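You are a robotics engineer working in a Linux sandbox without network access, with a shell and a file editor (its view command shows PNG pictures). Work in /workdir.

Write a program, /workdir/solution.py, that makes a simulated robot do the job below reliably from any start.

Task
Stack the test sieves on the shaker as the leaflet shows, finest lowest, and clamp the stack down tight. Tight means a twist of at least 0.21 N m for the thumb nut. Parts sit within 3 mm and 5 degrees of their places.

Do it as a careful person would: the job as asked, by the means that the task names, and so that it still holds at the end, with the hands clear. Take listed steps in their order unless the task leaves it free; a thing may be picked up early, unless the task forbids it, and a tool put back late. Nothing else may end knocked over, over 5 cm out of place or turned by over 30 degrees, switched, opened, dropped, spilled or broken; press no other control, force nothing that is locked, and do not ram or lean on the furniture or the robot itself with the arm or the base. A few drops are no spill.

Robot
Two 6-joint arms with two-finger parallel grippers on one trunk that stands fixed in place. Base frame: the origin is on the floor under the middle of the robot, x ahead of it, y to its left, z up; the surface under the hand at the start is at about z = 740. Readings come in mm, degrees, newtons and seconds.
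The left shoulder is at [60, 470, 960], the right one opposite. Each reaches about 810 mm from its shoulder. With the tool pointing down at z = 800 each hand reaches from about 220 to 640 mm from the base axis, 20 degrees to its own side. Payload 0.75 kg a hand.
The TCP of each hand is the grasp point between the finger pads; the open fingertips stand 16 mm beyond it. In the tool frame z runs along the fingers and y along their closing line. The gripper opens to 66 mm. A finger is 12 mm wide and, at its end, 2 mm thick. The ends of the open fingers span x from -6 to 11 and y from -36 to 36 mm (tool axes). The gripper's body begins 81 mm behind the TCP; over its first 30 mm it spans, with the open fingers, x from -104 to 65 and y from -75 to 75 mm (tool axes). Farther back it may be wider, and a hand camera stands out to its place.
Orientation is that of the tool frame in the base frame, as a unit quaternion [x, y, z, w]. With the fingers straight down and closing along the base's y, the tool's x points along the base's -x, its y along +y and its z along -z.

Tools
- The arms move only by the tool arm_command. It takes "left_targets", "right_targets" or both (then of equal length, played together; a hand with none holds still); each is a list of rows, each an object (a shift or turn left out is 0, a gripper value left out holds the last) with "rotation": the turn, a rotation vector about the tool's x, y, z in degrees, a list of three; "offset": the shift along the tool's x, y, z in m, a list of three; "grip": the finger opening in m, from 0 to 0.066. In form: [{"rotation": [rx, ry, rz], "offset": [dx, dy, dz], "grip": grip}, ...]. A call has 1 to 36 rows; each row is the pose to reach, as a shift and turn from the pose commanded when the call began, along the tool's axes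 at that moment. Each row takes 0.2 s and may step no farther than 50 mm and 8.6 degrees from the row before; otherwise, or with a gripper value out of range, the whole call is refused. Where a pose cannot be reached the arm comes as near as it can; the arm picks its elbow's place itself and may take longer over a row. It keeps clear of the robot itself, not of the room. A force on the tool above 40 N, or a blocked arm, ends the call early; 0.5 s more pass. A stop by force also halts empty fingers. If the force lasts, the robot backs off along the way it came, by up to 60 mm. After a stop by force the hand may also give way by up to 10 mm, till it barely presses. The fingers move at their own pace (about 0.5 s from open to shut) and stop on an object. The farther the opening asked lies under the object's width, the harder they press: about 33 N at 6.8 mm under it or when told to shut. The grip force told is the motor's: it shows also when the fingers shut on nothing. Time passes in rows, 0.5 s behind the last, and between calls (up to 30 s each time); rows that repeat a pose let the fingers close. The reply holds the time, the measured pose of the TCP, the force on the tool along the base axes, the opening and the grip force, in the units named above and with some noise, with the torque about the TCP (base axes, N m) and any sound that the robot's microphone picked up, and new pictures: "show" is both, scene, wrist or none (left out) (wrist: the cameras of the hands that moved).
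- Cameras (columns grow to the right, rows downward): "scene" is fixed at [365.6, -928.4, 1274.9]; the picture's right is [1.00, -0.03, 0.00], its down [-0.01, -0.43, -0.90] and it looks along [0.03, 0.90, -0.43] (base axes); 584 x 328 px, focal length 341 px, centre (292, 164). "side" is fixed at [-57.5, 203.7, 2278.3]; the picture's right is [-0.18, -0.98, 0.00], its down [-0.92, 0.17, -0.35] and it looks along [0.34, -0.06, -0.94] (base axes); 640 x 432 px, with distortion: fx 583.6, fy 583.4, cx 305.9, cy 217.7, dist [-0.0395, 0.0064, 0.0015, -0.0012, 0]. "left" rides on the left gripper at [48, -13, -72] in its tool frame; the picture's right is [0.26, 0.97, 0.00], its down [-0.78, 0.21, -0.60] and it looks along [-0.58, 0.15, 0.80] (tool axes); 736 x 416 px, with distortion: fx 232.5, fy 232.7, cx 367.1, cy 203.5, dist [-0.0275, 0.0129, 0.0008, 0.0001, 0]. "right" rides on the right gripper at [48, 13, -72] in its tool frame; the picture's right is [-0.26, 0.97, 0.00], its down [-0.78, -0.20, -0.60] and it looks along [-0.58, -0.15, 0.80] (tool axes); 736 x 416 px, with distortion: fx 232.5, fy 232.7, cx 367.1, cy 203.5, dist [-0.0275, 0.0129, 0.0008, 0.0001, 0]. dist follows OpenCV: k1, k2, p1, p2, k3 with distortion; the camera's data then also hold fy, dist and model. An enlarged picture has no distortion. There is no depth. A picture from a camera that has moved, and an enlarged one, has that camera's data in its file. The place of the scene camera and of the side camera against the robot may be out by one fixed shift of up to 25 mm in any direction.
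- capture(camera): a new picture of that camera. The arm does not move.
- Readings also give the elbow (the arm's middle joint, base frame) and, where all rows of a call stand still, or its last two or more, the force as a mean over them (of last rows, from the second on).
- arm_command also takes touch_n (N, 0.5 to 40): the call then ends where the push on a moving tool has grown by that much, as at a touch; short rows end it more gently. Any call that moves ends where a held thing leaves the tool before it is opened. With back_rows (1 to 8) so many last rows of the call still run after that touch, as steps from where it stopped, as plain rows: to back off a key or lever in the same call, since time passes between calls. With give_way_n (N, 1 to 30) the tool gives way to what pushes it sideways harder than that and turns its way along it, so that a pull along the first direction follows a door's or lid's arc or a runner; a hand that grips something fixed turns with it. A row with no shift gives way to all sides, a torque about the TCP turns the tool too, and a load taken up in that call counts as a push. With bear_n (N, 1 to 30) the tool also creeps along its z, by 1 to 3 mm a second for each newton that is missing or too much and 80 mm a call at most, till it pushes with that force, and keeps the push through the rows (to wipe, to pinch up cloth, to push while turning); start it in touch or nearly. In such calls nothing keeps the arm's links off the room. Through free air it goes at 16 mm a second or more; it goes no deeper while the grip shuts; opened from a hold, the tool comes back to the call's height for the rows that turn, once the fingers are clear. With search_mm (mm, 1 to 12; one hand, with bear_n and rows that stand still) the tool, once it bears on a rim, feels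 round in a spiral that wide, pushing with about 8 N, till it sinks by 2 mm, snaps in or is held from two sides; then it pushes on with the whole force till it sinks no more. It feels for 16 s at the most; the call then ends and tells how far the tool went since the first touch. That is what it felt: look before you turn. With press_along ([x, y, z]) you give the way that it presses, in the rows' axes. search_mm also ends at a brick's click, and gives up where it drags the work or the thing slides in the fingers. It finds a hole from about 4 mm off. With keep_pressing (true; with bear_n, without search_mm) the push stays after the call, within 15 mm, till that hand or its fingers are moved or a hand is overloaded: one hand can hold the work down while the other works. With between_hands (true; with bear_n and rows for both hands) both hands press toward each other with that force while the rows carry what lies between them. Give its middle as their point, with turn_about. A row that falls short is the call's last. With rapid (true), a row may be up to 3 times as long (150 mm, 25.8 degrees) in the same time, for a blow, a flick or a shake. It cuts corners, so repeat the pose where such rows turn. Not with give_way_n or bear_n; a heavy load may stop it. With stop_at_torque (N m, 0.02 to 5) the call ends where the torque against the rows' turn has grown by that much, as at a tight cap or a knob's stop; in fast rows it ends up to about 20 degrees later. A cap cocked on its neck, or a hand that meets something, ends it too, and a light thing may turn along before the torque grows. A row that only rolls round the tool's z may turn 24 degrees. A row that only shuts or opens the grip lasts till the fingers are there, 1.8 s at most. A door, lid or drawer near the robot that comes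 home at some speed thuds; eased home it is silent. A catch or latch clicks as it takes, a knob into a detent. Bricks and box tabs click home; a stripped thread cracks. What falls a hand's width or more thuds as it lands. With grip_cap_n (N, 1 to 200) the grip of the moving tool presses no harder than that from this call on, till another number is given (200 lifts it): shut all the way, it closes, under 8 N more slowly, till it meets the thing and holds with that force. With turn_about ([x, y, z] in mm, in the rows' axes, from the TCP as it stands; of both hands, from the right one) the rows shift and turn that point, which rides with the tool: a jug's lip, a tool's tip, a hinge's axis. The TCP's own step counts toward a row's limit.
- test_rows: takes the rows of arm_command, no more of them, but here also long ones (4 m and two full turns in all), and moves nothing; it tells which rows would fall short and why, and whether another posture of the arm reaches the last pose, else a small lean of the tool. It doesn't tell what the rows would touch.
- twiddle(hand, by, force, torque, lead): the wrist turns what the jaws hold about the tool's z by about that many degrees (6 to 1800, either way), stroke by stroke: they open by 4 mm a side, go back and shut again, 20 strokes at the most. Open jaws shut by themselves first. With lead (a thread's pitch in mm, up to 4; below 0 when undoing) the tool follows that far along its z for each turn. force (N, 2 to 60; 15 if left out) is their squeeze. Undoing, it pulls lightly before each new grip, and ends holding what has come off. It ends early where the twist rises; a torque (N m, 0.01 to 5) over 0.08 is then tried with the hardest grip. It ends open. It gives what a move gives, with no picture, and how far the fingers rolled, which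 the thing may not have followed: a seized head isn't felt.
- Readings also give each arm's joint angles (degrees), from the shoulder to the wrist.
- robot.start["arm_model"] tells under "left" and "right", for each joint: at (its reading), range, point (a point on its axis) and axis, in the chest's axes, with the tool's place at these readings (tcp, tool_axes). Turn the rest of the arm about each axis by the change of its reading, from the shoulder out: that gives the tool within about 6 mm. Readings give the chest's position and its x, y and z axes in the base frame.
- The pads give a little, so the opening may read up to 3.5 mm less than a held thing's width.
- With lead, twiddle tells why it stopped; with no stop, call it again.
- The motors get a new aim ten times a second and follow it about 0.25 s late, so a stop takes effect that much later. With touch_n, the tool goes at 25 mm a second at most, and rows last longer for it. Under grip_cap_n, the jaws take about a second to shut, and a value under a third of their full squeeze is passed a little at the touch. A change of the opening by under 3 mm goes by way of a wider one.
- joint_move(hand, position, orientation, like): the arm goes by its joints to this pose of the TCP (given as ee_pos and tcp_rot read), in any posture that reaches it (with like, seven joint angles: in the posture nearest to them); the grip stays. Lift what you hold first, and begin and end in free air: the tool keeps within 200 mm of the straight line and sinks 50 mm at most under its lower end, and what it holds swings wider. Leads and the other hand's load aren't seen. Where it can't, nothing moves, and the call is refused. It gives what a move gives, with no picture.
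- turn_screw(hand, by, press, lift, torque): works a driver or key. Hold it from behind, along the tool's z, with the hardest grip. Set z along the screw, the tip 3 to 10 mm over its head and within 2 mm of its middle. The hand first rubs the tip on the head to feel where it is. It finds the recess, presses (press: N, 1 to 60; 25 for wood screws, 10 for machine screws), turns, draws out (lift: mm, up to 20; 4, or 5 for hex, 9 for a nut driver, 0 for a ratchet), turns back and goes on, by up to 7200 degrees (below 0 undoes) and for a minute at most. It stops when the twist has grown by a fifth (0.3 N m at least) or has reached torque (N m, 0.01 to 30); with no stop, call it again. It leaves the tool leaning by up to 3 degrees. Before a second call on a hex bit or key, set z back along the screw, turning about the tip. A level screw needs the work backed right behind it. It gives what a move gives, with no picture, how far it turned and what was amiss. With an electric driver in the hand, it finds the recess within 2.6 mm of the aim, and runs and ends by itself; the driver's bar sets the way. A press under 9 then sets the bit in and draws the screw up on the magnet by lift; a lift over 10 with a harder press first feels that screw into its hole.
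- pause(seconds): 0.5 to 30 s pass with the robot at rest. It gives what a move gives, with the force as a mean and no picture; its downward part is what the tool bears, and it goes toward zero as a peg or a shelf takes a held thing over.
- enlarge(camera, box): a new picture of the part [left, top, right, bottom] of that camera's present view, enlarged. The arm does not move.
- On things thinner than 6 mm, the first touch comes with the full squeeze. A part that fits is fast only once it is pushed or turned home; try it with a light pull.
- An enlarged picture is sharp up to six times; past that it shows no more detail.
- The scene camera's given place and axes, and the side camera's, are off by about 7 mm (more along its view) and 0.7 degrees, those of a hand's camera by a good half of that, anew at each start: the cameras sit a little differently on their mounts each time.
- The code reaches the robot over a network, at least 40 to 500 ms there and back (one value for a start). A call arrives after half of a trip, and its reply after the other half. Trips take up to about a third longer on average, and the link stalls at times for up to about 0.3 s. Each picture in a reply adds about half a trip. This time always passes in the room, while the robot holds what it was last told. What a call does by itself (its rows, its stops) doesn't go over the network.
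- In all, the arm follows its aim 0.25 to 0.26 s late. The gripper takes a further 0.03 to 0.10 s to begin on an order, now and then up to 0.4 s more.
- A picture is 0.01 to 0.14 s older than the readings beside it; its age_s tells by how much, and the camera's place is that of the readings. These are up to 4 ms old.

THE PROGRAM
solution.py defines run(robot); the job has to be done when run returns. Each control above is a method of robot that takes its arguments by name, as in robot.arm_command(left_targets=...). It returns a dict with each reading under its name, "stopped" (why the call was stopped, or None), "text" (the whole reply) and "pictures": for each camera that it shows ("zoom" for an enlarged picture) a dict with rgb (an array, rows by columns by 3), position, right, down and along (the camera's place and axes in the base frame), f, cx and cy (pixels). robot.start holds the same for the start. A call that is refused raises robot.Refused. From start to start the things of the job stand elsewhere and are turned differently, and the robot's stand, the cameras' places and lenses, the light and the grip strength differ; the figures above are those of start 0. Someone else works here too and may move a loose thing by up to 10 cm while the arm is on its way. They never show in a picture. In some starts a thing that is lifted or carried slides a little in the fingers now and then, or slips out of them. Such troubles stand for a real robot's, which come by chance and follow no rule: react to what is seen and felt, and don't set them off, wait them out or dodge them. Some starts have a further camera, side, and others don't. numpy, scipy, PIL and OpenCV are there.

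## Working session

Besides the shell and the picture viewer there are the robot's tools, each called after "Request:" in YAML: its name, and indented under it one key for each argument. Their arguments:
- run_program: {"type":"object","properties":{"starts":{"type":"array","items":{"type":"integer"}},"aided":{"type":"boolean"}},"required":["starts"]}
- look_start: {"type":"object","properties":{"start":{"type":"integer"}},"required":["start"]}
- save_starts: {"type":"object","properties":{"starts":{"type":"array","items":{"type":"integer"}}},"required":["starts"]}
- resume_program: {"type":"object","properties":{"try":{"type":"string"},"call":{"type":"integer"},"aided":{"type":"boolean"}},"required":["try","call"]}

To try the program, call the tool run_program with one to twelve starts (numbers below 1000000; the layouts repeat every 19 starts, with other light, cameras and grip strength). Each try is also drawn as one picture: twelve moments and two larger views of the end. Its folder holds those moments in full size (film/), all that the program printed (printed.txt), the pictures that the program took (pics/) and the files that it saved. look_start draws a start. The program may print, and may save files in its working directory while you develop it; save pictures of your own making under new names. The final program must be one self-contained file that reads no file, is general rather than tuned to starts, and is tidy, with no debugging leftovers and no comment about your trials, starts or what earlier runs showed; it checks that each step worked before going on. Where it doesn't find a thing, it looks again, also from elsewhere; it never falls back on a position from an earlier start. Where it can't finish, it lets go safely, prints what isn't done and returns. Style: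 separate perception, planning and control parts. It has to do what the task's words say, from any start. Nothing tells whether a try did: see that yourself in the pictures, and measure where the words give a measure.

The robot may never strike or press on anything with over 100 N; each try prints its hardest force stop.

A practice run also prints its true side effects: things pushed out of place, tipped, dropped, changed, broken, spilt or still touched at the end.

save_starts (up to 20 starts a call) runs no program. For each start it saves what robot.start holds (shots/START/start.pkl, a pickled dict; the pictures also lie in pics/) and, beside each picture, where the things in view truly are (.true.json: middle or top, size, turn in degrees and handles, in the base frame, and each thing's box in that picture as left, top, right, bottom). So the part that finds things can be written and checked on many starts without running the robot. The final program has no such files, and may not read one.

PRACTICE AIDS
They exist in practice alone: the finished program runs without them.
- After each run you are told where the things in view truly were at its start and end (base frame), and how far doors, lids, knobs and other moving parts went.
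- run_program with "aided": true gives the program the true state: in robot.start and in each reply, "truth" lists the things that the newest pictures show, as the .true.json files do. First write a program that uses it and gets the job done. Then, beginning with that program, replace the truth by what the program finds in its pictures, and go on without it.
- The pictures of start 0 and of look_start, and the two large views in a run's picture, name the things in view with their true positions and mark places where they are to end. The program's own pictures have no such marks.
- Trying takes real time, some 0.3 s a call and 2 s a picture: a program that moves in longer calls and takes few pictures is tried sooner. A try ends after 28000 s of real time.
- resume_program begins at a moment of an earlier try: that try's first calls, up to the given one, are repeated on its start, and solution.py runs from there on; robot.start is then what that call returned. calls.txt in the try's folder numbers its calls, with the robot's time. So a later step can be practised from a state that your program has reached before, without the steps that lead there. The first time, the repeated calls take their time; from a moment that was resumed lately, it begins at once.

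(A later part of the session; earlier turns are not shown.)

Request:
run_program:
  starts: [0,6,11,12,14,17]

```text
start 0: the program ran to its end; ended at 2266 s after 1440 calls; force stops 0; side effects: none; picture: runs/035_start0/film.png
truly, at the start (base frame, mm): catch pan middle [408.0, 396.0, 752.0], turned 129.0 degrees; test sieve middle [492.0, -106.0, 752.0], turned -23.0 degrees; test sieve middle [334.0, 263.0, 752.0], turned -137.0 degrees; test sieve middle [561.0, -237.0, 752.0], turned 145.0 degrees; test sieve middle [585.0, 254.0, 752.0], turned -15.0 degrees; test sieve middle [380.0, -232.0, 752.0], turned 4.0 degrees; test sieve middle [461.0, 272.0, 752.0], turned -30.0 degrees; test sieve middle [341.0, 77.0, 752.0], turned -62.0 degrees; sieve cover middle [550.0, 438.0, 753.0], turned 21.0 degrees; clamp yoke middle [444.0, -385.0, 747.0], turned 144.0 degrees; thumb nut middle [621.0, 72.0, 749.0], turned -150.0 degrees; thumb nut middle [302.0, -266.0, 749.0], turned -118.0 degrees
truly, at the end (base frame, mm): catch pan middle [541.0, 328.0, 752.0], turned 57.0 degrees; test sieve middle [492.0, -106.0, 752.0], turned -23.0 degrees; test sieve middle [334.0, 263.0, 752.0], turned -137.0 degrees; test sieve middle [561.0, -237.0, 752.0], turned 145.0 degrees; test sieve middle [301.0, 376.0, 752.0], turned -31.0 degrees; test sieve middle [380.0, -232.0, 752.0], turned 4.0 degrees; test sieve middle [461.0, 272.0, 752.0], turned -30.0 degrees; test sieve middle [341.0, 77.0, 752.0], turned -62.0 degrees; sieve cover middle [550.0, 438.0, 753.0], turned 21.0 degrees; clamp yoke middle [444.0, -385.0, 747.0], turned 144.0 degrees; thumb nut middle [622.0, 72.0, 749.0], turned -150.0 degrees; thumb nut middle [302.0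, -266.0, 749.0], turned -118.0 degrees; sieve leaflet middle [810.0, 441.0, 873.0], turned -101.0 degrees
~^^
  File "solution.py", line 1928, in begin
    self.persist(self.fetch, self.bodies[name])
    ~~~~~~~~~~~~^^^^^^^^^^^^^^^^^^^^^^^^^^^^^^^
  File "solution.py", line 2004, in <lambda>
    old = getattr(cls, name); setattr(cls, name, lambda self, *a, **k: f(old, self, *a, **k))
                                                                       ~^^^^^^^^^^^^^^^^^^^^
  File "solution.py", line 2058, in _
    return old(self, logged, *a, **k)
  File "solution.py", line 1921, in persist
    raise Trouble(str(trouble)) from trouble
<run_path>.Trouble: the first nut does not come within reach

start 6: the program ran to its end; ended at 2206 s after 1095 calls; force stops 0; side effects: none; picture: runs/035_start6/film.png
truly, at the start (base frame, mm): catch pan middle [578.0, 234.0, 752.0], turned -61.0 degrees; test sieve middle [412.0, -146.0, 752.0], turned -138.0 degrees; test sieve middle [447.0, 265.0, 752.0], turned -170.0 degrees; test sieve middle [584.0, -241.0, 752.0], turned -5.0 degrees; test sieve middle [332.0, 69.0, 752.0], turned -71.0 degrees; test sieve middle [374.0, -273.0, 752.0], turned -97.0 degrees; test sieve middle [340.0, 268.0, 752.0], turned -178.0 degrees; test sieve middle [629.0, -107.0, 752.0], turned 138.0 degrees; sieve cover middle [556.0, 516.0, 753.0], turned 57.0 degrees; clamp yoke middle [496.0, -358.0, 747.0], turned -4.0 degrees; thumb nut middle [602.0, 30.0, 749.0], turned -158.0 degrees; thumb nut middle [291.0, -52.0, 749.0], turned -120.0 degrees
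truly, at the end (base frame, mm): catch pan middle [545.0, 227.0, 752.0], turned 143.0 degrees; test sieve middle [412.0, -146.0, 752.0], turned -138.0 degrees; test sieve middle [447.0, 265.0, 752.0], turned -170.0 degrees; test sieve middle [584.0, -241.0, 752.0], turned -5.0 degrees; test sieve middle [332.0, 69.0, 752.0], turned -71.0 degrees; test sieve middle [374.0, -273.0, 752.0], turned -97.0 degrees; test sieve middle [340.0, 268.0, 752.0], turned -178.0 degrees; test sieve middle [629.0, -107.0, 752.0], turned 138.0 degrees; sieve cover middle [556.0, 516.0, 753.0], turned 57.0 degrees; clamp yoke middle [496.0, -358.0, 747.0], turned -4.0 degrees; thumb nut middle [603.0, 29.0, 749.0], turned -160.0 degrees; thumb nut middle [291.0, -52.0, 749.0], turned -120.0 degrees; sieve leaflet middle [752.0, 322.0, 873.0], turned -92.0 degrees
~^^
  File "solution.py", line 1928, in begin
    self.persist(self.fetch, self.bodies[name])
    ~~~~~~~~~~~~^^^^^^^^^^^^^^^^^^^^^^^^^^^^^^^
  File "solution.py", line 2004, in <lambda>
    old = getattr(cls, name); setattr(cls, name, lambda self, *a, **k: f(old, self, *a, **k))
                                                                       ~^^^^^^^^^^^^^^^^^^^^
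  File "solution.py", line 2058, in _
    return old(self, logged, *a, **k)
  File "solution.py", line 1921, in persist
    raise Trouble(str(trouble)) from trouble
<run_path>.Trouble: the first nut does not come within reach

start 11: the program ran to its end; ended at 2589 s after 1143 calls; force stops 0; side effects: none; picture: runs/035_start11/film.png
truly, at the start (base frame, mm): catch pan middle [442.0, 242.0, 752.0], turned 120.0 degrees; test sieve middle [335.0, 20.0, 752.0], turned 120.0 degrees; test sieve middle [316.0, 144.0, 752.0], turned -70.0 degrees; test sieve middle [591.0, -203.0, 752.0], turned -89.0 degrees; test sieve middle [567.0, 234.0, 752.0], turned -133.0 degrees; test sieve middle [471.0, -447.0, 752.0], turned 137.0 degrees; test sieve middle [336.0, 383.0, 752.0], turned 161.0 degrees; test sieve middle [338.0, -166.0, 752.0], turned 126.0 degrees; sieve cover middle [462.0, 436.0, 753.0], turned 137.0 degrees; clamp yoke middle [412.0, -351.0, 747.0], turned 7.0 degrees; thumb nut middle [644.0, 54.0, 749.0], turned -15.0 degrees; thumb nut middle [545.0, -115.0, 749.0], turned 131.0 degrees
truly, at the end (base frame, mm): catch pan middle [548.0, 254.0, 752.0], turned 41.0 degrees; test sieve middle [335.0, 20.0, 752.0], turned 120.0 degrees; test sieve middle [316.0, 144.0, 752.0], turned -70.0 degrees; test sieve middle [591.0, -203.0, 752.0], turned -89.0 degrees; test sieve middle [640.0, 297.0, 752.0], turned -151.0 degrees; test sieve middle [471.0, -447.0, 752.0], turned 137.0 degrees; test sieve middle [336.0, 383.0, 752.0], turned 161.0 degrees; test sieve middle [338.0, -166.0, 752.0], turned 126.0 degrees; sieve cover middle [462.0, 436.0, 753.0], turned 137.0 degrees; clamp yoke middle [412.0, -351.0,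 747.0], turned 7.0 degrees; thumb nut middle [649.0, 49.0, 749.0], turned -22.0 degrees; thumb nut middle [545.0, -115.0, 749.0], turned 131.0 degrees; sieve leaflet middle [814.0, 338.0, 873.0], turned -103.0 degrees
self.bodies[name])
    ~~~~~~~~~~~~^^^^^^^^^^^^^^^^^^^^^^^^^^^^^^^
  File "solution.py", line 2004, in <lambda>
    old = getattr(cls, name); setattr(cls, name, lambda self, *a, **k: f(old, self, *a, **k))
                                                                       ~^^^^^^^^^^^^^^^^^^^^
  File "solution.py", line 2058, in _
    return old(self, logged, *a, **k)
  File "solution.py", line 1921, in persist
    raise Trouble(str(trouble)) from trouble
<run_path>.Trouble: the left arm stopped: stopped (left hand): the held thing left the tool; the commanded pose is now the measured one

start 12: the program ran to its end; ended at 99 s after 59 calls; force stops 0; side effects: none; picture: runs/035_start12/film.png
truly, at the start (base frame, mm): catch pan middle [474.0, 327.0, 752.0], turned 108.0 degrees; test sieve middle [436.0, -224.0, 752.0], turned -72.0 degrees; test sieve middle [330.0, 105.0, 752.0], turned 155.0 degrees; test sieve middle [666.0, -180.0, 752.0], turned -46.0 degrees; test sieve middle [485.0, 206.0, 752.0], turned 44.0 degrees; test sieve middle [322.0, -303.0, 752.0], turned -12.0 degrees; test sieve middle [353.0, 386.0, 752.0], turned 78.0 degrees; test sieve middle [536.0, -105.0, 752.0], turned 73.0 degrees; sieve cover middle [449.0, 504.0, 753.0], turned 156.0 degrees; clamp yoke middle [465.0, -448.0, 747.0], turned 125.0 degrees; thumb nut middle [594.0, 59.0, 749.0], turned -164.0 degrees; thumb nut middle [406.0, -129.0, 749.0], turned 145.0 degrees
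truly, at the end (base frame, mm): catch pan middle [547.0, 298.0, 752.0], turned -72.0 degrees; test sieve middle [436.0, -224.0, 752.0], turned -72.0 degrees; test sieve middle [330.0, 105.0, 752.0], turned 155.0 degrees; test sieve middle [666.0, -180.0, 752.0], turned -46.0 degrees; test sieve middle [485.0, 206.0, 752.0], turned 44.0 degrees; test sieve middle [322.0, -303.0, 752.0], turned -12.0 degrees; test sieve middle [353.0, 386.0, 752.0], turned 78.0 degrees; test sieve middle [536.0, -105.0, 752.0], turned 73.0 degrees; sieve cover middle [449.0, 504.0, 753.0], turned 156.0 degrees; clamp yoke middle [465.0, -448.0, 747.0], turned 125.0 degrees; thumb nut middle [594.0, 59.0, 749.0], turned -164.0 degrees; thumb nut middle [406.0, -129.0, 749.0], turned 145.0 degrees; sieve leaflet middle [762.0, 246.0, 873.0], turned -95.0 degrees
Traceback (most recent call last):
  File "solution.py", line 2098, in run
    try: main(spy)
         ~~~~^^^^^
  File "solution.py", line 2107, in main
    for n, b in job.bodies.items(): log('AT', n, b.pose[:3, 3])
                                                 ~~~~~~^^^^^^^
TypeError: 'NoneType' object is not subscriptable

start 14: the program ran to its end; ended at 92 s after 39 calls; force stops 0; side effects: none; picture: runs/035_start14/film.png
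truly, at the start (base frame, mm): catch pan middle [480.0, 534.0, 752.0], turned 91.0 degrees; test sieve middle [444.0, -18.0, 752.0], turned -98.0 degrees; test sieve middle [375.0, 203.0, 752.0], turned 171.0 degrees; test sieve middle [614.0, -85.0, 752.0], turned -81.0 degrees; test sieve middle [602.0, 431.0, 752.0], turned -158.0 degrees; test sieve middle [486.0, -149.0, 752.0], turned 125.0 degrees; test sieve middle [368.0, 539.0, 752.0], turned 21.0 degrees; test sieve middle [678.0, 84.0, 752.0], turned -11.0 degrees; sieve cover middle [596.0, 640.0, 753.0], turned 30.0 degrees; clamp yoke middle [464.0, -265.0, 747.0], turned 13.0 degrees; thumb nut middle [408.0, 90.0, 749.0], turned 112.0 degrees; thumb nut middle [443.0, 347.0, 749.0], turned -160.0 degrees
truly, at the end (base frame, mm): catch pan middle [480.0, 534.0, 752.0], turned 91.0 degrees; test sieve middle [444.0, -18.0, 752.0], turned -98.0 degrees; test sieve middle [375.0, 203.0, 752.0], turned 171.0 degrees; test sieve middle [614.0, -85.0, 752.0], turned -81.0 degrees; test sieve middle [602.0, 431.0, 752.0], turned -158.0 degrees; test sieve middle [486.0, -149.0, 752.0], turned 125.0 degrees; test sieve middle [368.0, 539.0, 752.0], turned 21.0 degrees; test sieve middle [539.0, 4.0, 752.0], turned 4.0 degrees; sieve cover middle [596.0, 640.0, 753.0], turned 30.0 degrees; clamp yoke middle [464.0, -265.0, 747.0], turned 13.0 degrees; thumb nut middle [408.0, 90.0, 749.0], turned 112.0 degrees; thumb nut middle [443.0, 347.0, 749.0], turned -160.0 degrees

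start 17: the program ran to its end; ended at 2331 s after 1300 calls; force stops 0; side effects: none; picture: runs/035_start17/film.png
truly, at the start (base frame, mm): catch pan middle [628.0, 411.0, 752.0], turned 117.0 degrees; test sieve middle [462.0, -100.0, 752.0], turned 54.0 degrees; test sieve middle [432.0, 264.0, 752.0], turned 132.0 degrees; test sieve middle [616.0, -191.0, 752.0], turned 90.0 degrees; test sieve middle [586.0, 294.0, 752.0], turned 159.0 degrees; test sieve middle [447.0, -246.0, 752.0], turned -62.0 degrees; test sieve middle [485.0, 427.0, 752.0], turned 9.0 degrees; test sieve middle [667.0, -60.0, 752.0], turned -151.0 degrees; sieve cover middle [555.0, 577.0, 753.0], turned -109.0 degrees; clamp yoke middle [573.0, -353.0, 747.0], turned -171.0 degrees; thumb nut middle [429.0, 165.0, 749.0], turned 20.0 degrees; thumb nut middle [666.0, 78.0, 749.0], turned -79.0 degrees
truly, at the end (base frame, mm): catch pan middle [594.0, 293.0, 752.0], turned -108.0 degrees; test sieve middle [462.0, -100.0, 752.0], turned 54.0 degrees; test sieve middle [432.0, 264.0, 752.0], turned 132.0 degrees; test sieve middle [616.0, -191.0, 752.0], turned 90.0 degrees; test sieve middle [354.0, 343.0, 752.0], turned 165.0 degrees; test sieve middle [447.0, -246.0, 752.0], turned -62.0 degrees; test sieve middle [489.0, 428.0, 752.0], turned 10.0 degrees; test sieve middle [591.0, -82.0, 752.0], turned -127.0 degrees; sieve cover middle [555.0, 577.0, 753.0], turned -109.0 degrees; clamp yoke middle [573.0, -353.0, 747.0], turned -171.0 degrees; thumb nut middle [429.0, 165.0, 749.0], turned 20.0 degrees; thumb nut middle [666.0, 78.0, 749.0], turned -79.0 degrees; sieve leaflet middle [842.0, 325.0, 873.0], turned -96.0 degrees
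^^
  File "solution.py", line 1928, in begin
    self.persist(self.fetch, self.bodies[name])
    ~~~~~~~~~~~~^^^^^^^^^^^^^^^^^^^^^^^^^^^^^^^
  File "solution.py", line 2004, in <lambda>
    old = getattr(cls, name); setattr(cls, name, lambda self, *a, **k: f(old, self, *a, **k))
                                                                       ~^^^^^^^^^^^^^^^^^^^^
  File "solution.py", line 2058, in _
    return old(self, logged, *a, **k)
  File "solution.py", line 1921, in persist
    raise Trouble(str(trouble)) from trouble
<run_path>.Trouble: the second nut does not come within reach
```

```bash
cd /workdir; grep -vE "track|adopt" runs/035_start12/log.txt | tail -62 | cut -c1-200; grep -vE "track|adopt|look" runs/035_start0/log.txt | sed -n 1,60p | cut -c1-200
```

```text
[0 0s]  park right
[5 7s]   look 1 left [160   0 576 235]
[7 13s]   look 2 left [160   0 576 235]
[9 19s]   look 3 left [160   0 576 235]
[11 22s]   look 4 left [160   0 576 235]
[11 22s]  park left
[14 28s]   look 5 right [160   0 576 235]
[14 28s]  move_away first nut
[14 28s]  lasso_out first nut
[14 28s]  park right
[17 37s]   look 6 left [265.  72. 424. 162.]
[17 37s] HOOK first nut left margin 16.2 lean -31 spin 45 [11.   -0.06 19.  ]
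[17 37s] DRAG [593.74  56.89 757.99] [  0. 150.   0.] []
[17 37s] MOVE pan  left twist 90 lean -31 spin 225 turn 180 cost 0.9 None 0.1s
[17 37s]  pick pan left
[19 45s]   look 7 left [260.  97. 571. 273.]
[21 47s]   dock [ -0.64   0.04 -26.23   0.17  -0.11  -0.03] -> [-0.42  0.9  -0.09  0.33  0.08 -0.05]
[22 47s]   look 8 left [241.  78. 626. 296.]
[23 48s]   sink 17.7 [ 1.47 -0.65 -0.16  0.04 -0.04  0.06] F [-0.4   1.5   3.2   0.02  0.13 -0.05] w 19.8
[26 51s]   look 9 left [230.  66. 671. 316.]
[29 62s]   look 10 left [228.  66. 669. 315.]
[31 65s]   dock [  1.09   0.64 -24.32  -3.39  -0.29  -0.1 ] -> [-0.92 -0.    1.56  0.17 -0.31 -0.28]
[32 65s]   look 11 left [223.  63. 664. 313.]
[34 68s]   dock [ 0.23  1.43  2.92  2.4   0.91 -0.28] -> [-1.8  -1.6   1.16 -0.37  0.05  0.33]
[36 69s]   dock [-1.8  -1.6   1.16 -0.37  0.05  0.33] -> [-0.23 -0.89 -0.56 -0.24  0.15  0.49]
[37 70s]   sink 17.6 [-1.17 -0.09 -3.49  0.36  0.06 -0.34] F [-6.8   3.8   4.8   0.09  0.23 -0.02] w 0.8
[38 75s]   SLIDE [  0. 150.   0.] [ 1.33  2.01  1.13 -0.19  0.   -0.06] [11.4  -4.7  -5.1   0.06  0.08 -0.06]
[39 76s]   SLIDE [-0. -8. -0.] [-1.37 -0.4   0.13 -0.19  0.33  0.16] [-9.7   3.2   1.7   0.05 -0.13 -0.03]
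[40 78s]  set_down left 
[42 81s]   look 12 left [224.  63. 665. 312.]
[44 83s]    REPLY joint_move stopped (left hand): the held thing left the tool; the commanded pose is now the measured one ['stopped (left hand): the held thing left the tool; the commanded pose is no
[44 83s] TROUBLE Stopped('the left arm stopped: stopped (left hand): the held thing left the tool; the commanded pose is now the measured one')
[46 84s]   look 13 left [226.  64. 663. 311.]
[47 86s]  set_down left 
[49 88s]   look 14 left [223.  73. 636. 306.]
[49 88s] TROUBLE in recover Trouble('the pan is not in the hand')
[50 88s]   look 15 left [223.  73. 636. 306.]
[51 91s]  set_down left 
[53 93s]   look 16 left [216.  88. 589. 299.]
[55 96s]   dock [  1.71  -4.11  -2.85 -16.53  -2.66   1.47] -> [-2.94 -2.67 -0.51 -0.14  0.33 -0.13]
[56 96s]   sink 11.0 [ -2.23  -1.29 -13.3    1.05  -0.28  -0.77] F [-11.2    2.2   25.3    3.07   2.67   0.13] w 0.0
[56 96s]  release pan [ 0.    0.   10.8   0.9   0.08 -0.  ]
[59 99s]   look 17 left [194. 124. 516. 306.]
[59 99s]  rests False [0. 0. 0. 0. 0. 0.]
[59 99s] AT shaker [488.55  37.89 785.5 ]
[59 99s] Traceback (most recent call last):
  File "solution.py", line 2098, in run
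    try: main(spy)
         ~~~~^^^^^
  File "solution.py", line 2107, in main
    for n, b in job.bodies.items(): log('AT', n, b.pose[:3, 3])
                                                 ~~~~~~^^^^^^^
TypeError: 'NoneType' object is not subscriptable

[59 99s] END cpu 27
[0 0s]  park right
[11 22s]  park left
[16 31s]  move_away first nut
[16 31s]  lasso_out first nut
[16 31s]  park right
[19 39s] HOOK first nut left margin 20.5 lean -35 spin 42 [-3.76 10.34 19.  ]
[19 39s] DRAG [627.65  73.37 758.03] [  0. 170.   0.] ['yellow']
[19 39s]  move_away yellow
[19 39s]  pick yellow left
[23 51s]   dock [ -0.52   0.15 -28.47  -0.13  -0.01  -0.13] -> [ 0.57 -0.09  0.88  0.23 -0.01  0.18]
[25 52s]   sink 15.8 [-0.55  0.22 -0.33  0.06 -0.09 -0.12] F [ 1.4  -0.7   2.6   0.09  0.11  0.01] w 19.8
[28 54s]  set_down left 
[32 61s]   dock [ -2.27  -1.68 -18.31  -0.05   0.44   0.43] -> [ 1.14  1.84  1.13  0.1  -0.14 -0.64]
[33 61s]   sink 9.4 [ 0.46  0.01 -2.29  0.08 -0.14  0.06] F [-2.8   1.2  12.1  -0.09  0.04  0.14] w 1.6
[33 61s]  release yellow [ 0.    0.   -0.21  0.16  0.29 -0.  ]
[36 64s]  rests True [-0.83  0.28 -0.01 -0.01 -0.    0.07]
[36 64s] MOVE pan  left twist 90 lean -35 spin 255 turn 147 cost 1.2 None 0.1s
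[36 64s]  pick pan left
[40 69s]   dock [ -0.48   1.39 -28.33  -0.11   0.35  -0.42] -> [-0.06 -0.06  0.05  0.23  0.02  0.61]
[42 70s]   sink 17.2 [ 1.38 -0.35  1.   -0.13 -0.51 -0.09] F [-3.3   1.    3.6   0.05  0.15  0.02] w 19.9
[49 84s]   dock [  1.65  -0.42 -26.47  -0.17   0.38   0.64] -> [ 1.24  1.1   1.76  0.05 -0.03  0.06]
[51 85s]   sink 15.1 [-0.49 -0.43 -3.19  0.11 -0.19 -0.05] F [-11.7    5.2    6.4    0.01   0.16  -0.05] w 2.3
[52 90s]   SLIDE [  0. 170.   0.] [-0.64 -0.55 -0.15 -0.14  0.1  -0.17] [12.8  -1.8  -5.5   0.08 -0.04  0.08]
[53 91s]   SLIDE [-0. -8. -0.] [-0.25  1.04  2.63  0.22  0.01  0.21] [-11.3    2.1    2.7    0.02  -0.03  -0.06]
[54 92s]  set_down left 
[58 97s]   dock [  1.49   1.2  -15.18  -2.49  -3.92  -1.04] -> [-2.43  0.22 -0.63 -0.08  0.23 -0.33]
[59 98s]   sink 11.1 [ 0.63 -0.49 -3.13  0.09 -0.03 -0.02] F [-2.8   0.2   7.9  -0.01  0.24 -0.08] w 1.7
[59 98s]  release pan [-0.    0.    0.63 -0.1   0.18  0.  ]
[62 100s]  rests True [ 0.72 -0.25 -0.01 -0.   -0.   -0.  ]
[70 116s]  park left
[75 123s]  move_away first nut
[75 123s]  lasso_out first nut
[75 123s]  park right
[78 130s] HOOK first nut left margin 17.2 lean -36 spin 42 [-7.18  8.34 19.  ]
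[78 130s] DRAG [627.55  73.32 758.  ] [  0. 170.   0.] []
[78 130s] MOVE pan  left twist 90 lean -36 spin 135 turn -93 cost 1.3 None 0.0s
[78 130s]  pick pan left
[82 142s]   dock [ -0.16   0.52 -27.62   0.1    0.02  -0.04] -> [-1.36  0.73 -0.06  0.04  0.1   0.03]
[84 142s]   sink 16.7 [ 0.53  0.63  0.81  0.03 -0.21  0.29] F [0.7  0.   2.9  0.05 0.06 0.04] w 20.5
[92 162s]   dock [  0.84  -1.86 -24.     1.29   0.53   0.1 ] -> [ 0.62  1.89  0.97 -0.14  0.11 -0.03]
[95 164s]   dock [ 1.16  1.76  1.15  0.03  0.04 -0.1 ] -> [-0.18  0.87  0.12  0.15  0.07 -0.1 ]
[96 165s]   sink 16.9 [ 0.25  0.36 -2.81  0.17  0.    0.02] F [-3.9   2.4   6.5   0.02  0.21 -0.07] w 0.7
[97 170s]   SLIDE [  0. 170.   0.] [-0.43 -0.42  1.62  0.09 -0.06 -0.15] [10.5  -2.7  -6.8   0.08 -0.02  0.04]
[98 171s]   SLIDE [-0. -8. -0.] [ 0.61  1.27  1.07 -0.2  -0.01  0.19] [-9.9   2.9   2.8  -0.02  0.07 -0.12]
[99 172s]  set_down left 
[103 177s]   dock [  0.92  -1.52 -16.95   0.52  -0.35  -0.02] -> [-0.83  1.22  0.87 -0.54  0.03  0.16]
[104 178s]   sink 9.6 [-0.03  0.5  -2.69  0.59 -0.03 -0.25] F [ 0.1   0.4   4.5   0.01  0.24 -0.09] w 0.9
[104 178s]  release pan [ 0.    0.    0.19 -0.03  0.05  0.  ]
[107 180s]  rests True [ 0.83  1.68 -0.    0.   -0.    0.03]
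[116 196s]  park left
[121 202s]  move_away first nut
[121 202s]  lasso_out first nut
[121 202s]  park right
[124 210s] HOOK first nut left margin 17.2 lean -36 spin 42 [-7.18  8.34 19.  ]
[124 210s] DRAG [627.68  73.22 758.  ] [  0. 170.   0.] []
[124 210s] MOVE pan  left twist 90 lean -36 spin 345 turn 57 cost 1.3 None 0.0s
[124 210s]  pick pan left
[128 222s]   dock [  0.95  -1.4  -26.03  -0.32  -0.14   0.13] -> [-0.78  0.82 -1.5   0.21  0.49 -0.23]
[130 222s]   sink 18.1 [ 2.33  0.14  1.33  0.03 -0.48  0.37] F [-4.8  -0.1   3.4   0.06  0.13 -0.08] w 19.9
[137 231s]   dock [  2.99   1.27 -26.06  -0.45   0.09   0.58] -> [-1.41 -1.83  1.23  0.09  0.07 -0.38]
```

```bash
cd /workdir && wc -l src/*.py && cat src/a_base.py src/b_models.py src/c_belief.py
```

```text
  128 src/a_base.py
  253 src/b_models.py
  140 src/c_belief.py
  154 src/d_vision.py
  233 src/e_scene.py
  385 src/f_plan.py
  215 src/g_control.py
  454 src/h_job.py
 1962 total
"""Stacks the test sieves on the shaker and clamps the stack down.

Parts: geometry, models, perception, planning, control and the job itself.
Lengths are in mm, angles in radians, poses are 4 x 4 matrices. A part's frame
lies in the middle of its top face, with z up.
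"""
import itertools
import math
from contextlib import contextmanager

import cv2
import numpy as np
from numpy.linalg import inv, norm
from scipy.ndimage import gaussian_filter1d, maximum_filter
from scipy.optimize import minimize
from scipy.spatial.distance import cdist
from scipy.spatial.transform import Rotation

DEG = math.pi / 180
TABLE_Z = 740.0
HANDS = ("left", "right")
OTHER = {"left": "right", "right": "left"}


class Trouble(Exception):
    """A step did not work out and may be tried again."""


class Stopped(Trouble):
    """The robot ended a move early."""


# ---------------------------------------------------------------- geometry

def shift(x=0.0, y=0.0, z=0.0):
    pose = np.eye(4)
    pose[:3, 3] = x, y, z
    return pose


def turn_y(angle):
    c, s = math.cos(angle), math.sin(angle)
    return np.array([[c, 0, s, 0], [0, 1, 0, 0], [-s, 0, c, 0], [0, 0, 0, 1.0]])


def turn_z(angle):
    c, s = math.cos(angle), math.sin(angle)
    return np.array([[c, -s, 0, 0], [s, c, 0, 0], [0, 0, 1, 0], [0, 0, 0, 1.0]])


def to_pose(step):
    """The pose given by a shift and a rotation vector."""
    pose = shift(*step[:3])
    pose[:3, :3] = cv2.Rodrigues(np.array(step[3:], float))[0]
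    return pose


def to_step(pose):
    return np.r_[pose[:3, 3], Rotation.from_matrix(pose[:3, :3]).as_rotvec()]


def carry(pose, points):
    return points @ pose[:3, :3].T + pose[:3, 3]


def adjoint(pose):
    """Takes a small motion in the axes of pose to the axes that pose is given in."""
    out = np.zeros((6, 6))
    out[:3, :3] = out[3:, 3:] = pose[:3, :3]
    out[:3, 3:] = np.cross(pose[:3, 3], pose[:3, :3].T).T
    return out


def blend(a, b, share):
    return a @ to_pose(share * to_step(inv(a) @ b))


def wrap(angle, period=2 * math.pi):
    return (angle + period / 2) % period - period / 2


def heading(pose):
    return math.atan2(pose[1, 0], pose[0, 0])


def tilt(pose):
    return math.acos(np.clip(pose[2, 2], -1, 1))


def toward(angle):
    return np.array([math.cos(angle), math.sin(angle), 0])


def upright(x, y, z, yaw=0.0):
    return shift(x, y, z) @ turn_z(yaw)


def tool_down(yaw, lean=0.0):
    """Fingers down. The camera is on the side opposite to yaw; lean lowers that side."""
    return turn_z(yaw) @ turn_y(math.pi - lean)


# Convex solids are arrays of planes: outward normal and offset.

def block(low, high):
    return np.r_[np.c_[np.eye(3), -np.array(high, float)], np.c_[-np.eye(3), low]]


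def prism(radius, low, high, y=0.0, sides=20):
    a = np.arange(sides) * 2 * math.pi / sides
    walls = np.c_[np.cos(a), np.sin(a), 0 * a, -radius * math.cos(math.pi / sides) - y * np.sin(a)]
    return np.r_[walls, [[0, 0, 1, -high], [0, 0, -1, low]]]


def distance_to(solid, points):
    return (points @ solid[:, :3].T + solid[:, 3]).max(1)


def hidden_by(solid, points, eye, margin):
    """Which points the solid, grown by margin, hides from the eye."""
    a = points @ solid[:, :3].T + solid[:, 3] - margin
    b = solid[:, :3] @ eye + solid[:, 3] - margin
    t = a / np.where(abs(a - b) < 1e-9, 1e-9, a - b)
    enter = np.where(a > 0, np.where(b > 0, 2, t), 0).max(1)
    leave = np.where((a <= 0) & (b > 0), t, 1).min(1)
    return enter < leave


# ------------------------------------------------------------------ models
# An edge is an array of rows: a point and the edge's direction there. A part's shape gives its
# edges and solids, the angle after which it looks the same (period, 0 if round), how far a fit of
# it is trusted (doubt), how it is gripped, and how deep it sinks into its seat (entry).

def circle(radius, z, count, x=0.0, y=0.0):
    a = (np.arange(count) + 0.5) * 2 * math.pi / count
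    c, s = np.cos(a), np.sin(a)
    return np.c_[x + radius * c, y + radius * s, z + 0 * a, -s, c, 0 * a]


def line(a, b, count):
    a, b = np.array(a, float), np.array(b, float)
    share = (np.arange(count)[:, None] + 0.5) / count
    return np.c_[a + share * (b - a), np.tile((b - a) / norm(b - a), (count, 1))]


def outline(half_x, half_y, z, spacing):
    corners = [(half_x, half_y, z), (-half_x, half_y, z), (-half_x, -half_y, z), (half_x, -half_y, z)]
    return np.vstack([line(corners[i - 1], corners[i], max(3, int(math.dist(corners[i - 1], corners[i]) / spacing)))
                      for i in range(4)])


def facing(edge, eye):
    """The part of an anticlockwise edge whose wall faces the eye."""
    sight = eye - edge[:, :3]
    return edge[sight[:, 0] * edge[:, 4] - sight[:, 1] * edge[:, 3] > 0.05 * norm(sight, axis=1)]


def seen_into(edge, eye, radius):
    """The part of a sunken edge that shows through the round opening at z = 0."""
    share = -edge[:, 2:3] / (eye[2] - edge[:, 2:3])
    return edge[norm(edge[:, :2] + share * (eye[:2] - edge[:, :2]), axis=1) < radius]


def not_behind(solids, edge, eye):
    for solid in solids:
        edge = edge[~hidden_by(solid, edge[:, :3], eye, -0.5)]
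    return edge


def flanks(radius, low, high, count, eye, y=0.0):
    """The two outlines of an upright cylinder."""
    reach = math.hypot(eye[0], eye[1] - y)
    if reach < radius + 0.25 * abs(eye[2] - high):
        return np.zeros((0, 6))
    a = math.atan2(eye[1] - y, eye[0]) + np.array([-1, 1]) * math.acos(radius / reach)
    return np.vstack([line((u, v, low), (u, v, high), count)
                      for u, v in zip(radius * np.cos(a), y + radius * np.sin(a))])


def chamfered(radius, size, count, eye, outward=1):
    """The top edge of a wall, outside (1) or inside (-1), where its chamfer shows."""
    low, high = circle(radius, -size, count), circle(radius - outward * size, 0, count)
    normal = np.c_[outward * low[:, :2] / radius, np.ones(count)]
    return np.where((((eye - low[:, :3]) * normal).sum(1) > 0)[:, None], low, high)


class Sieve:
    radius, bore, pitch, height = 38.5, 36.0, 18.0, 24.0
    floor, chamfer, label = (32.8, -16.0), 0.45, 22 * DEG
    period, doubt = 0.0, 0.15
    solids = [prism(radius, -pitch, 0)]
    stencil = np.r_[circle(radius, 0, 120), circle(bore, 0, 120)]
    pinch, width, opening, entry = (37.25, 0, -6.0), 2.5, 20.0, 6.0
    settling = 1, 1, 2, 2.5, 2.5, 1
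    twists, leans = (-math.pi / 2, math.pi / 2), (0, 7, 14, 21, 28, 35, 42, 48, -10, -20, -35, -45)

    def edges(self, eye):
        return np.vstack([chamfered(self.radius, self.chamfer, 64, eye), chamfered(self.bore, self.chamfer, 64, eye, -1),
                          seen_into(circle(*self.floor, 40), eye, self.bore - 0.7),
                          facing(circle(self.radius, -self.pitch, 48), eye),
                          flanks(self.radius, -self.pitch + 2, -2, 4, eye)])


class Pan(Sieve):
    floor, chamfer = (36.0, -14.5), 0.3


class Cover:
    radius, knob, pitch, height = 38.5, 12.0, 21.0, 27.0
    disc = -18.0
    period, doubt = 0.0, 0.2
    solids = [prism(radius, -pitch, disc), prism(knob, disc, 0)]
    stencil = np.r_[circle(radius, disc, 240)]
    pinch, width, opening, entry = (0, 0, -8.0), 24.0, 44.0, 6.0
    settling = 1, 1, 2, 2.5, 2.5, 1
    twists, leans = (0,), (0, 8, 16, 24, 30, 36, 42)

    def edges(self, eye):
        return np.vstack([not_behind(self.solids[1:], circle(self.radius, self.disc, 72), eye), circle(self.knob, 0, 36),
                          facing(circle(self.radius, -self.pitch, 48), eye),
                          facing(circle(self.knob, self.disc, 24), eye),
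                          flanks(self.knob, self.disc + 1, -1, 7, eye)])


class Yoke:
    radius, half_width, height, pitch, span, hole = 95.0, 12.0, 14.0, 14.0, 78.0, 4.9
    period, doubt = math.pi, 0.2
    solids = [block((-radius, -half_width, -height), (radius, half_width, 0))]
    stencil = np.r_[outline(radius, half_width, 0, 3), outline(radius, half_width, 0, 0.7)[:34],
                    -outline(radius, half_width, 0, 0.7)[:34]]
    pinch, width, opening, entry = (0, 0, -5.5), 24.0, 44.0, 26.0
    settling = 1, 1, 2, 2.5, 2.5, 1
    twists, leans = (0,), (0, 8, 16, 24, 30, 35, -24, -32, -40, -46)

    def edges(self, eye):
        return np.vstack([outline(self.radius, self.half_width, 0, 3.5),
                          facing(outline(self.radius, self.half_width, -self.height, 6), eye),
                          circle(self.hole, 0, 16, self.span), circle(self.hole, 0, 16, -self.span)])


class Nut:
    radius, height, wheel, hole, lead = 16.0, 18.0, 12.0, 4.3, 1.25
    period, doubt = 0.0, 0.2
    solids = [prism(radius, -wheel, 0), prism(8.5, -height, -wheel)]
    stencil = np.r_[circle(radius - 0.5, 0, 60), circle(hole, 0, 16)]
    pinch, width, opening, entry = (0, 0, -6.0), 32.0, 50.0, 4.5
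    settling = 0.5, 0.5, 1.5, 3, 3, 1
    twists, leans = (0,), (0, 8, 16, 24, 30, 36, 42, 47, -24, -32, -40)

    def edges(self, eye):
        return np.vstack([chamfered(self.radius, 1.05, 48, eye), circle(self.hole, 0, 24),
                          facing(circle(self.radius, -self.wheel, 36), eye),
                          flanks(self.radius + 0.25, 1 - self.wheel, -2, 6, eye)])


class Shaker:
    """Its frame lies in the middle of the deck."""
    radius, height, deck = 110.0, 45.5, (49.5, 94.6)
    ring, span, post, shoulder, stud, tip = 6.5, 78.0, 7.5, 172.0, 4.0, 198.0
    period, doubt = math.pi, 0.25
    solids = [block((-72, -107, -height), (72, 107, -2)),
              prism(post, 0, shoulder, span, 10), prism(post, 0, shoulder, -span, 10),
              prism(stud, shoulder, tip, span, 10), prism(stud, shoulder, tip, -span, 10),
              block((-12, -135, -height), (12, 135, -37))]
    stencil = np.r_[outline(*deck, 0, 3), circle(36, ring, 60), circle(40, ring, 60)]

    def edges(self, eye):
        flat = np.r_[outline(*self.deck, 0, 7), circle(36, self.ring, 32), circle(40, self.ring, 32)]
        found = [not_behind(self.solids[1:], flat, eye)]
        for y in (-self.span, self.span):
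            found += [flanks(self.post, 6, self.shoulder - 2, 22, eye, y), circle(self.post - 0.2, self.shoulder, 14, 0, y),
                      flanks(self.stud - 0.3, self.shoulder + 4, self.tip - 2, 6, eye, y)]
        return np.vstack(found)


class Stud:
    """The threaded end of one of the shaker's posts, in the shaker's frame."""
    radius, period, doubt = 40.0, math.pi, 0.15

    def __init__(self, y):
        self.y = y

    def edges(self, eye):
        return flanks(Shaker.stud - 0.3, Shaker.shoulder + 2, Shaker.tip - 1.5, 36, eye, self.y)


class Fingers:
    """The two fingers in the tool frame."""
    tip, near, far, thickness = 14.0, 8.2, -1.7, 2.09
    pinch = shift((near + far) / 2, 0, tip - 5)
    radius, period, doubt = 33.0, 2 * math.pi, 0.1

    def __init__(self, opening):
        self.half = opening / 2 - 0.08
        self.solids = []
        for side in (-1, 1):
            planes = np.array([[0, 0, 1, -self.tip], [0, 0, -1, -81], [0, -side, 0, self.half],
                               [0, side, 0.47, -self.half - self.thickness - 0.47 * self.tip],
                               [1, 0, 0.23, -self.near - 0.23 * self.tip], [-1, 0, 0.38, self.far - 0.38 * self.tip]])
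            self.solids.append(planes / norm(planes[:, :3], axis=1)[:, None])

    def edges(self, eye):
        found = []
        for side in (-1, 1):
            near, far = np.array([[self.near, side * self.half, self.tip], [self.far, side * self.half, self.tip]])
            ridge = near + (0, side * self.thickness, 0)
            outer, inner = np.array([[0.203, side * 0.442, -1], [-0.351, side * 0.099, -1]])
            found += [line(near - (1, 0, 0), far + (1, 0, 0), 8), line(ridge + 1.5 * outer, ridge + 38 * outer, 20),
                      line(far + 1.5 * inner, far + 42 * inner, 20)]
        return np.vstack(found)


class Hook:
    """A wide, shallow grip on a far ring: one finger goes into it, and draws it to the other.

    Its frame lies at that finger, aside from the part's middle and rise above its top.
    """
    aside, rise, radius, swerve = 24.0, 0.0, 0.0, 20
    pinch, opening = (34.0, 0, -1.5), 66.0
    twists, leans = Sieve.twists, range(-48, 49, 8)


class Lasso(Hook):
    """The pan, held by its very rim and lowered over a far nut, which its skirt draws along."""
    aside, rise, radius, swerve, slack = 11.0, 19.0, Pan.radius, 90, 17.0
    pinch, opening = (37.25, 0, -2.5), Pan.opening


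class Chain:
    """Kinematics of one arm: waist, shoulder, elbow, forearm roll, wrist pitch and hand roll."""
    LOW = np.array([-120, -80, 12, -120, 8, -171]) * DEG
    HIGH = np.array([120, 81, 150, 120, 124, 171]) * DEG
    SIGN = np.array([-1, 1, 1, -1, 1, -1])

    def __init__(self, model, chest):
        points = np.array(model["point"])
        self.shoulder = points[1] + chest
        self.upper, self.fore = math.dist(points[1], points[3]), math.dist(points[3], points[5])
        self.hand = math.dist(points[5], model["tcp"])

    def frames(self, q):
        """The frame behind each joint, and the tool's."""
        out = [shift(*self.shoulder) @ turn_z(-q[0])]
        for link in (turn_y(q[1]), shift(z=self.upper) @ turn_y(q[2]), shift(z=self.fore) @ turn_z(-q[3]),
                     turn_y(q[4]), turn_z(-q[5]), shift(z=self.hand)):
            out.append(out[-1] @ link)
        return np.array(out)

    def tool(self, q):
        return self.frames(q)[-1]

    def bones(self, q):
        """Points along the forearm and the hand."""
        elbow, wrist, tool = self.frames(q)[[2, 3, 6], :3, 3]
        return np.r_[np.linspace(elbow, wrist, 7), np.linspace(wrist, tool, 5)[1:]]

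    def twists(self, frames):
        """How each joint moves the tool, one column a joint."""
        axes = frames[range(6), :3, [2, 1, 1, 2, 1, 2]] * self.SIGN[:, None]
        return np.c_[np.cross(frames[:6, :3, 3], axes), axes].T

    def joints(self, pose):
        """The elbow-up posture for a pose; out of reach, the arm is stretched toward it."""
        x, y, z = pose[:3, 3] - self.hand * pose[:3, 2] - self.shoulder
        cosine = (x * x + y * y + z * z - self.upper ** 2 - self.fore ** 2) / (2 * self.upper * self.fore)
        elbow = math.acos(max(-1, min(1, cosine)))
        waist = -math.atan2(y, x)
        shoulder = math.atan2(math.hypot(x, y), z) - math.atan2(self.fore * math.sin(elbow),
                                                                self.upper + self.fore * math.cos(elbow))
        r = (turn_z(-waist) @ turn_y(shoulder + elbow))[:3, :3].T @ pose[:3, :3]
        return np.array([waist, shoulder, elbow, -math.atan2(r[1, 2], r[0, 2]),
                         math.acos(max(-1, min(1, r[2, 2]))), -math.atan2(r[2, 1], -r[2, 0])])

    def too_far(self, pose):
        return norm(pose[:3, 3] - self.hand * pose[:3, 2] - self.shoulder) > self.upper + self.fore + 20

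    def room(self, q, stretch=0.0):
        """The angle left to the nearest limit, if the shoulder went farther down by stretch."""
        return min((q - self.LOW).min(), (self.HIGH + (0, stretch, 0, 0, 0, 0) - q).min())


# -------------------------------------------------------------- perception

class Body:
    """A thing on the table (holder None, pose in the base frame) or in a hand (pose in its tool frame)."""

    def __init__(self, name, shape, slot):
        self.name, self.shape, self.slot = name, shape, slot
        self.pose = self.holder = None
        self.placed = self.label_known = False
        self.quality = 0.0


class Belief:
    """One Kalman filter over the poses of all things and the errors of both arms.

    An arm's true pose differs from its readings by an offset, a scale and a sag of the joints, by
    the place of its base, and by a drift that is only the same at nearby poses.
    """
    OFFSET, SCALE, SAG, BASE, DRIFT, MOUNT = (slice(6 * i, 6 * i + 6) for i in range(6))
    SPREAD = np.r_[np.array([1.5, 1.5, 1.5, 3, 3, 3]) * DEG, [0.008] * 6, np.array([0, 1, 1, 1, 1, 0]) * 0.4 * DEG / 300,
                   [6, 6, 6], [0.5 * DEG] * 3, [0.8] * 3, [0.22 * DEG] * 3, [3, 3, 5], [0.6 * DEG] * 3]
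    MID_POSTURE = np.array([0, 40, 70, 0, 70, 0]) * DEG

    def __init__(self, chains, mounts, shapes):
        self.chains, self.mounts = chains, mounts
        size = len(self.SPREAD)
        self.slots = {hand: np.arange(size) + size * i for i, hand in enumerate(HANDS)}
        self.errors = {hand: np.zeros(size) for hand in HANDS}
        self.postures, self.openings = {}, {}
        self.bodies = {name: Body(name, shape, np.arange(6) + 2 * size + 6 * i)
                       for i, (name, shape) in enumerate(shapes.items())}
        self.cov = np.diag(np.r_[self.SPREAD, self.SPREAD, np.zeros(6 * len(shapes))] ** 2)

    def known(self):
        return [body for body in self.bodies.values() if body.pose is not None]

    def _tool(self, hand, q):
        chain, error = self.chains[hand], self.errors[hand]
        frames = chain.frames(q)
        twists = chain.twists(frames)
        lever = twists[2] + np.cross(twists[3:].T, carry(frames[-1], np.array([0, 0, -110.0])))[:, 2]
        away = q - self.MID_POSTURE
        about = shift(*chain.shoulder)
        pose = (about @ to_pose(error[self.BASE]) @ inv(about)
                @ chain.tool(q + error[self.OFFSET] + error[self.SCALE] * away + error[self.SAG] * lever))
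        return pose @ to_pose(error[self.DRIFT]), np.c_[twists, twists * away, twists * lever,
                                                        adjoint(about), adjoint(pose), np.zeros((6, 6))]

    def tool(self, hand, q=None):
        """Where the tool truly is, now or in the posture q."""
        return self._tool(hand, self.postures[hand] if q is None else q)[0]

    def mount(self, hand):
        return self.mounts[hand] @ to_pose(self.errors[hand][self.MOUNT])

    def camera(self, hand):
        return self.tool(hand) @ self.mount(hand)

    def place(self, body):
        return body.pose if body.holder is None else self.tool(body.holder) @ body.pose

    def posture_for(self, hand, goal, rounds=4):
        """The posture to be read when the tool truly is at goal."""
        chain, read = self.chains[hand], goal
        for _ in range(rounds):
            q = chain.joints(read)
            read = chain.tool(q) @ inv(self.tool(hand, q)) @ goal
        return chain.joints(read)

    def moved(self, hand, q):
        if hand in self.postures:
            step = to_step(inv(self.chains[hand].tool(self.postures[hand])) @ self.chains[hand].tool(q))
            keep = math.exp(-norm(step[:3]) / 200 - norm(step[3:]) / (45 * DEG))
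            rows = self.slots[hand][self.DRIFT]
            self.errors[hand][self.DRIFT] *= keep
            self.cov[rows] *= keep
            self.cov[:, rows] *= keep
            self.cov[rows, rows] += (1 - keep ** 2) * self.SPREAD[self.DRIFT] ** 2
        self.postures[hand] = q

    def assume(self, body, pose, spread, holder=None):
        """Forgets what was known of a body's pose.

        The spread, in mm and degrees along its axes, is relative to the holder or else to the shaker.
        """
        body.pose, body.holder = pose, holder
        self.cov[body.slot] = self.cov[:, body.slot] = 0
        shaker = self.bodies["shaker"]
        if holder is None and body is not shaker:
            follow = adjoint(inv(pose) @ shaker.pose)
            self.cov[body.slot] = follow @ self.cov[shaker.slot]
            self.cov[:, body.slot] = self.cov[:, shaker.slot] @ follow.T
        self.loosen(body, spread)

    def loosen(self, body, spread, about=None):
        """Lets a body move by this spread, along its own axes or those of the frame about."""
        motion = np.eye(6) if about is None else adjoint(inv(body.pose) @ about)
        motion = motion * spread * [1, 1, 1, DEG, DEG, DEG]
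        self.cov[np.ix_(body.slot, body.slot)] += motion @ motion.T

    def respin(self, body, angle):
        """Turns the frame of a round body about its axis."""
        body.pose = body.pose @ turn_z(angle)
        change = adjoint(turn_z(-angle))
        self.cov[body.slot] = change @ self.cov[body.slot]
        self.cov[:, body.slot] = self.cov[:, body.slot] @ change.T

    def sight(self, hand, body):
        """A body's pose in a hand's camera, and how it depends on the state."""
        tool, by_arm = self._tool(hand, self.postures[hand])
        camera, place = tool @ self.mount(hand), self.place(body)
        motion = np.zeros((6, len(self.cov)))
        motion[:, self.slots[hand]] -= by_arm
        motion[:, self.slots[hand][self.MOUNT]] -= adjoint(camera)
        if body.holder:
            motion[:, self.slots[body.holder]] += self._tool(body.holder, self.postures[body.holder])[1]
        if body.slot is not None:
            motion[:, body.slot] += adjoint(place)
        return inv(camera) @ place, adjoint(inv(place)) @ motion

    def absorb(self, hand, body, match):
        """Updates the state with a match of the body's edges in that hand's picture."""
        by_size = np.r_[(inv(match.pose)[:3, 3] - match.middle) / match.shape.radius, 0, 0, 0]
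        doubt = match.shape.doubt * np.c_[adjoint(shift(*match.middle)) * [1, 1, 1, DEG, DEG, DEG], by_size]
        soften = inv(4 * np.eye(6) + match.information @ doubt @ doubt.T)
        information, pull = soften @ match.information, soften @ match.pull
        total = np.zeros(len(self.cov))
        for _ in range(3):
            pose, motion = self.sight(hand, body)
            gain = self.cov @ motion.T @ inv(np.eye(6) + information @ motion @ self.cov @ motion.T)
            change = gain @ (pull - information @ (to_step(inv(match.pose) @ pose) - motion @ total)) - total
            total += change
            for side in HANDS:
                self.errors[side] += change[self.slots[side]]
            for other in self.known():
                other.pose = other.pose @ to_pose(change[other.slot])
        self.cov -= gain @ information @ motion @ self.cov
        self.cov = (self.cov + self.cov.T) / 2
```

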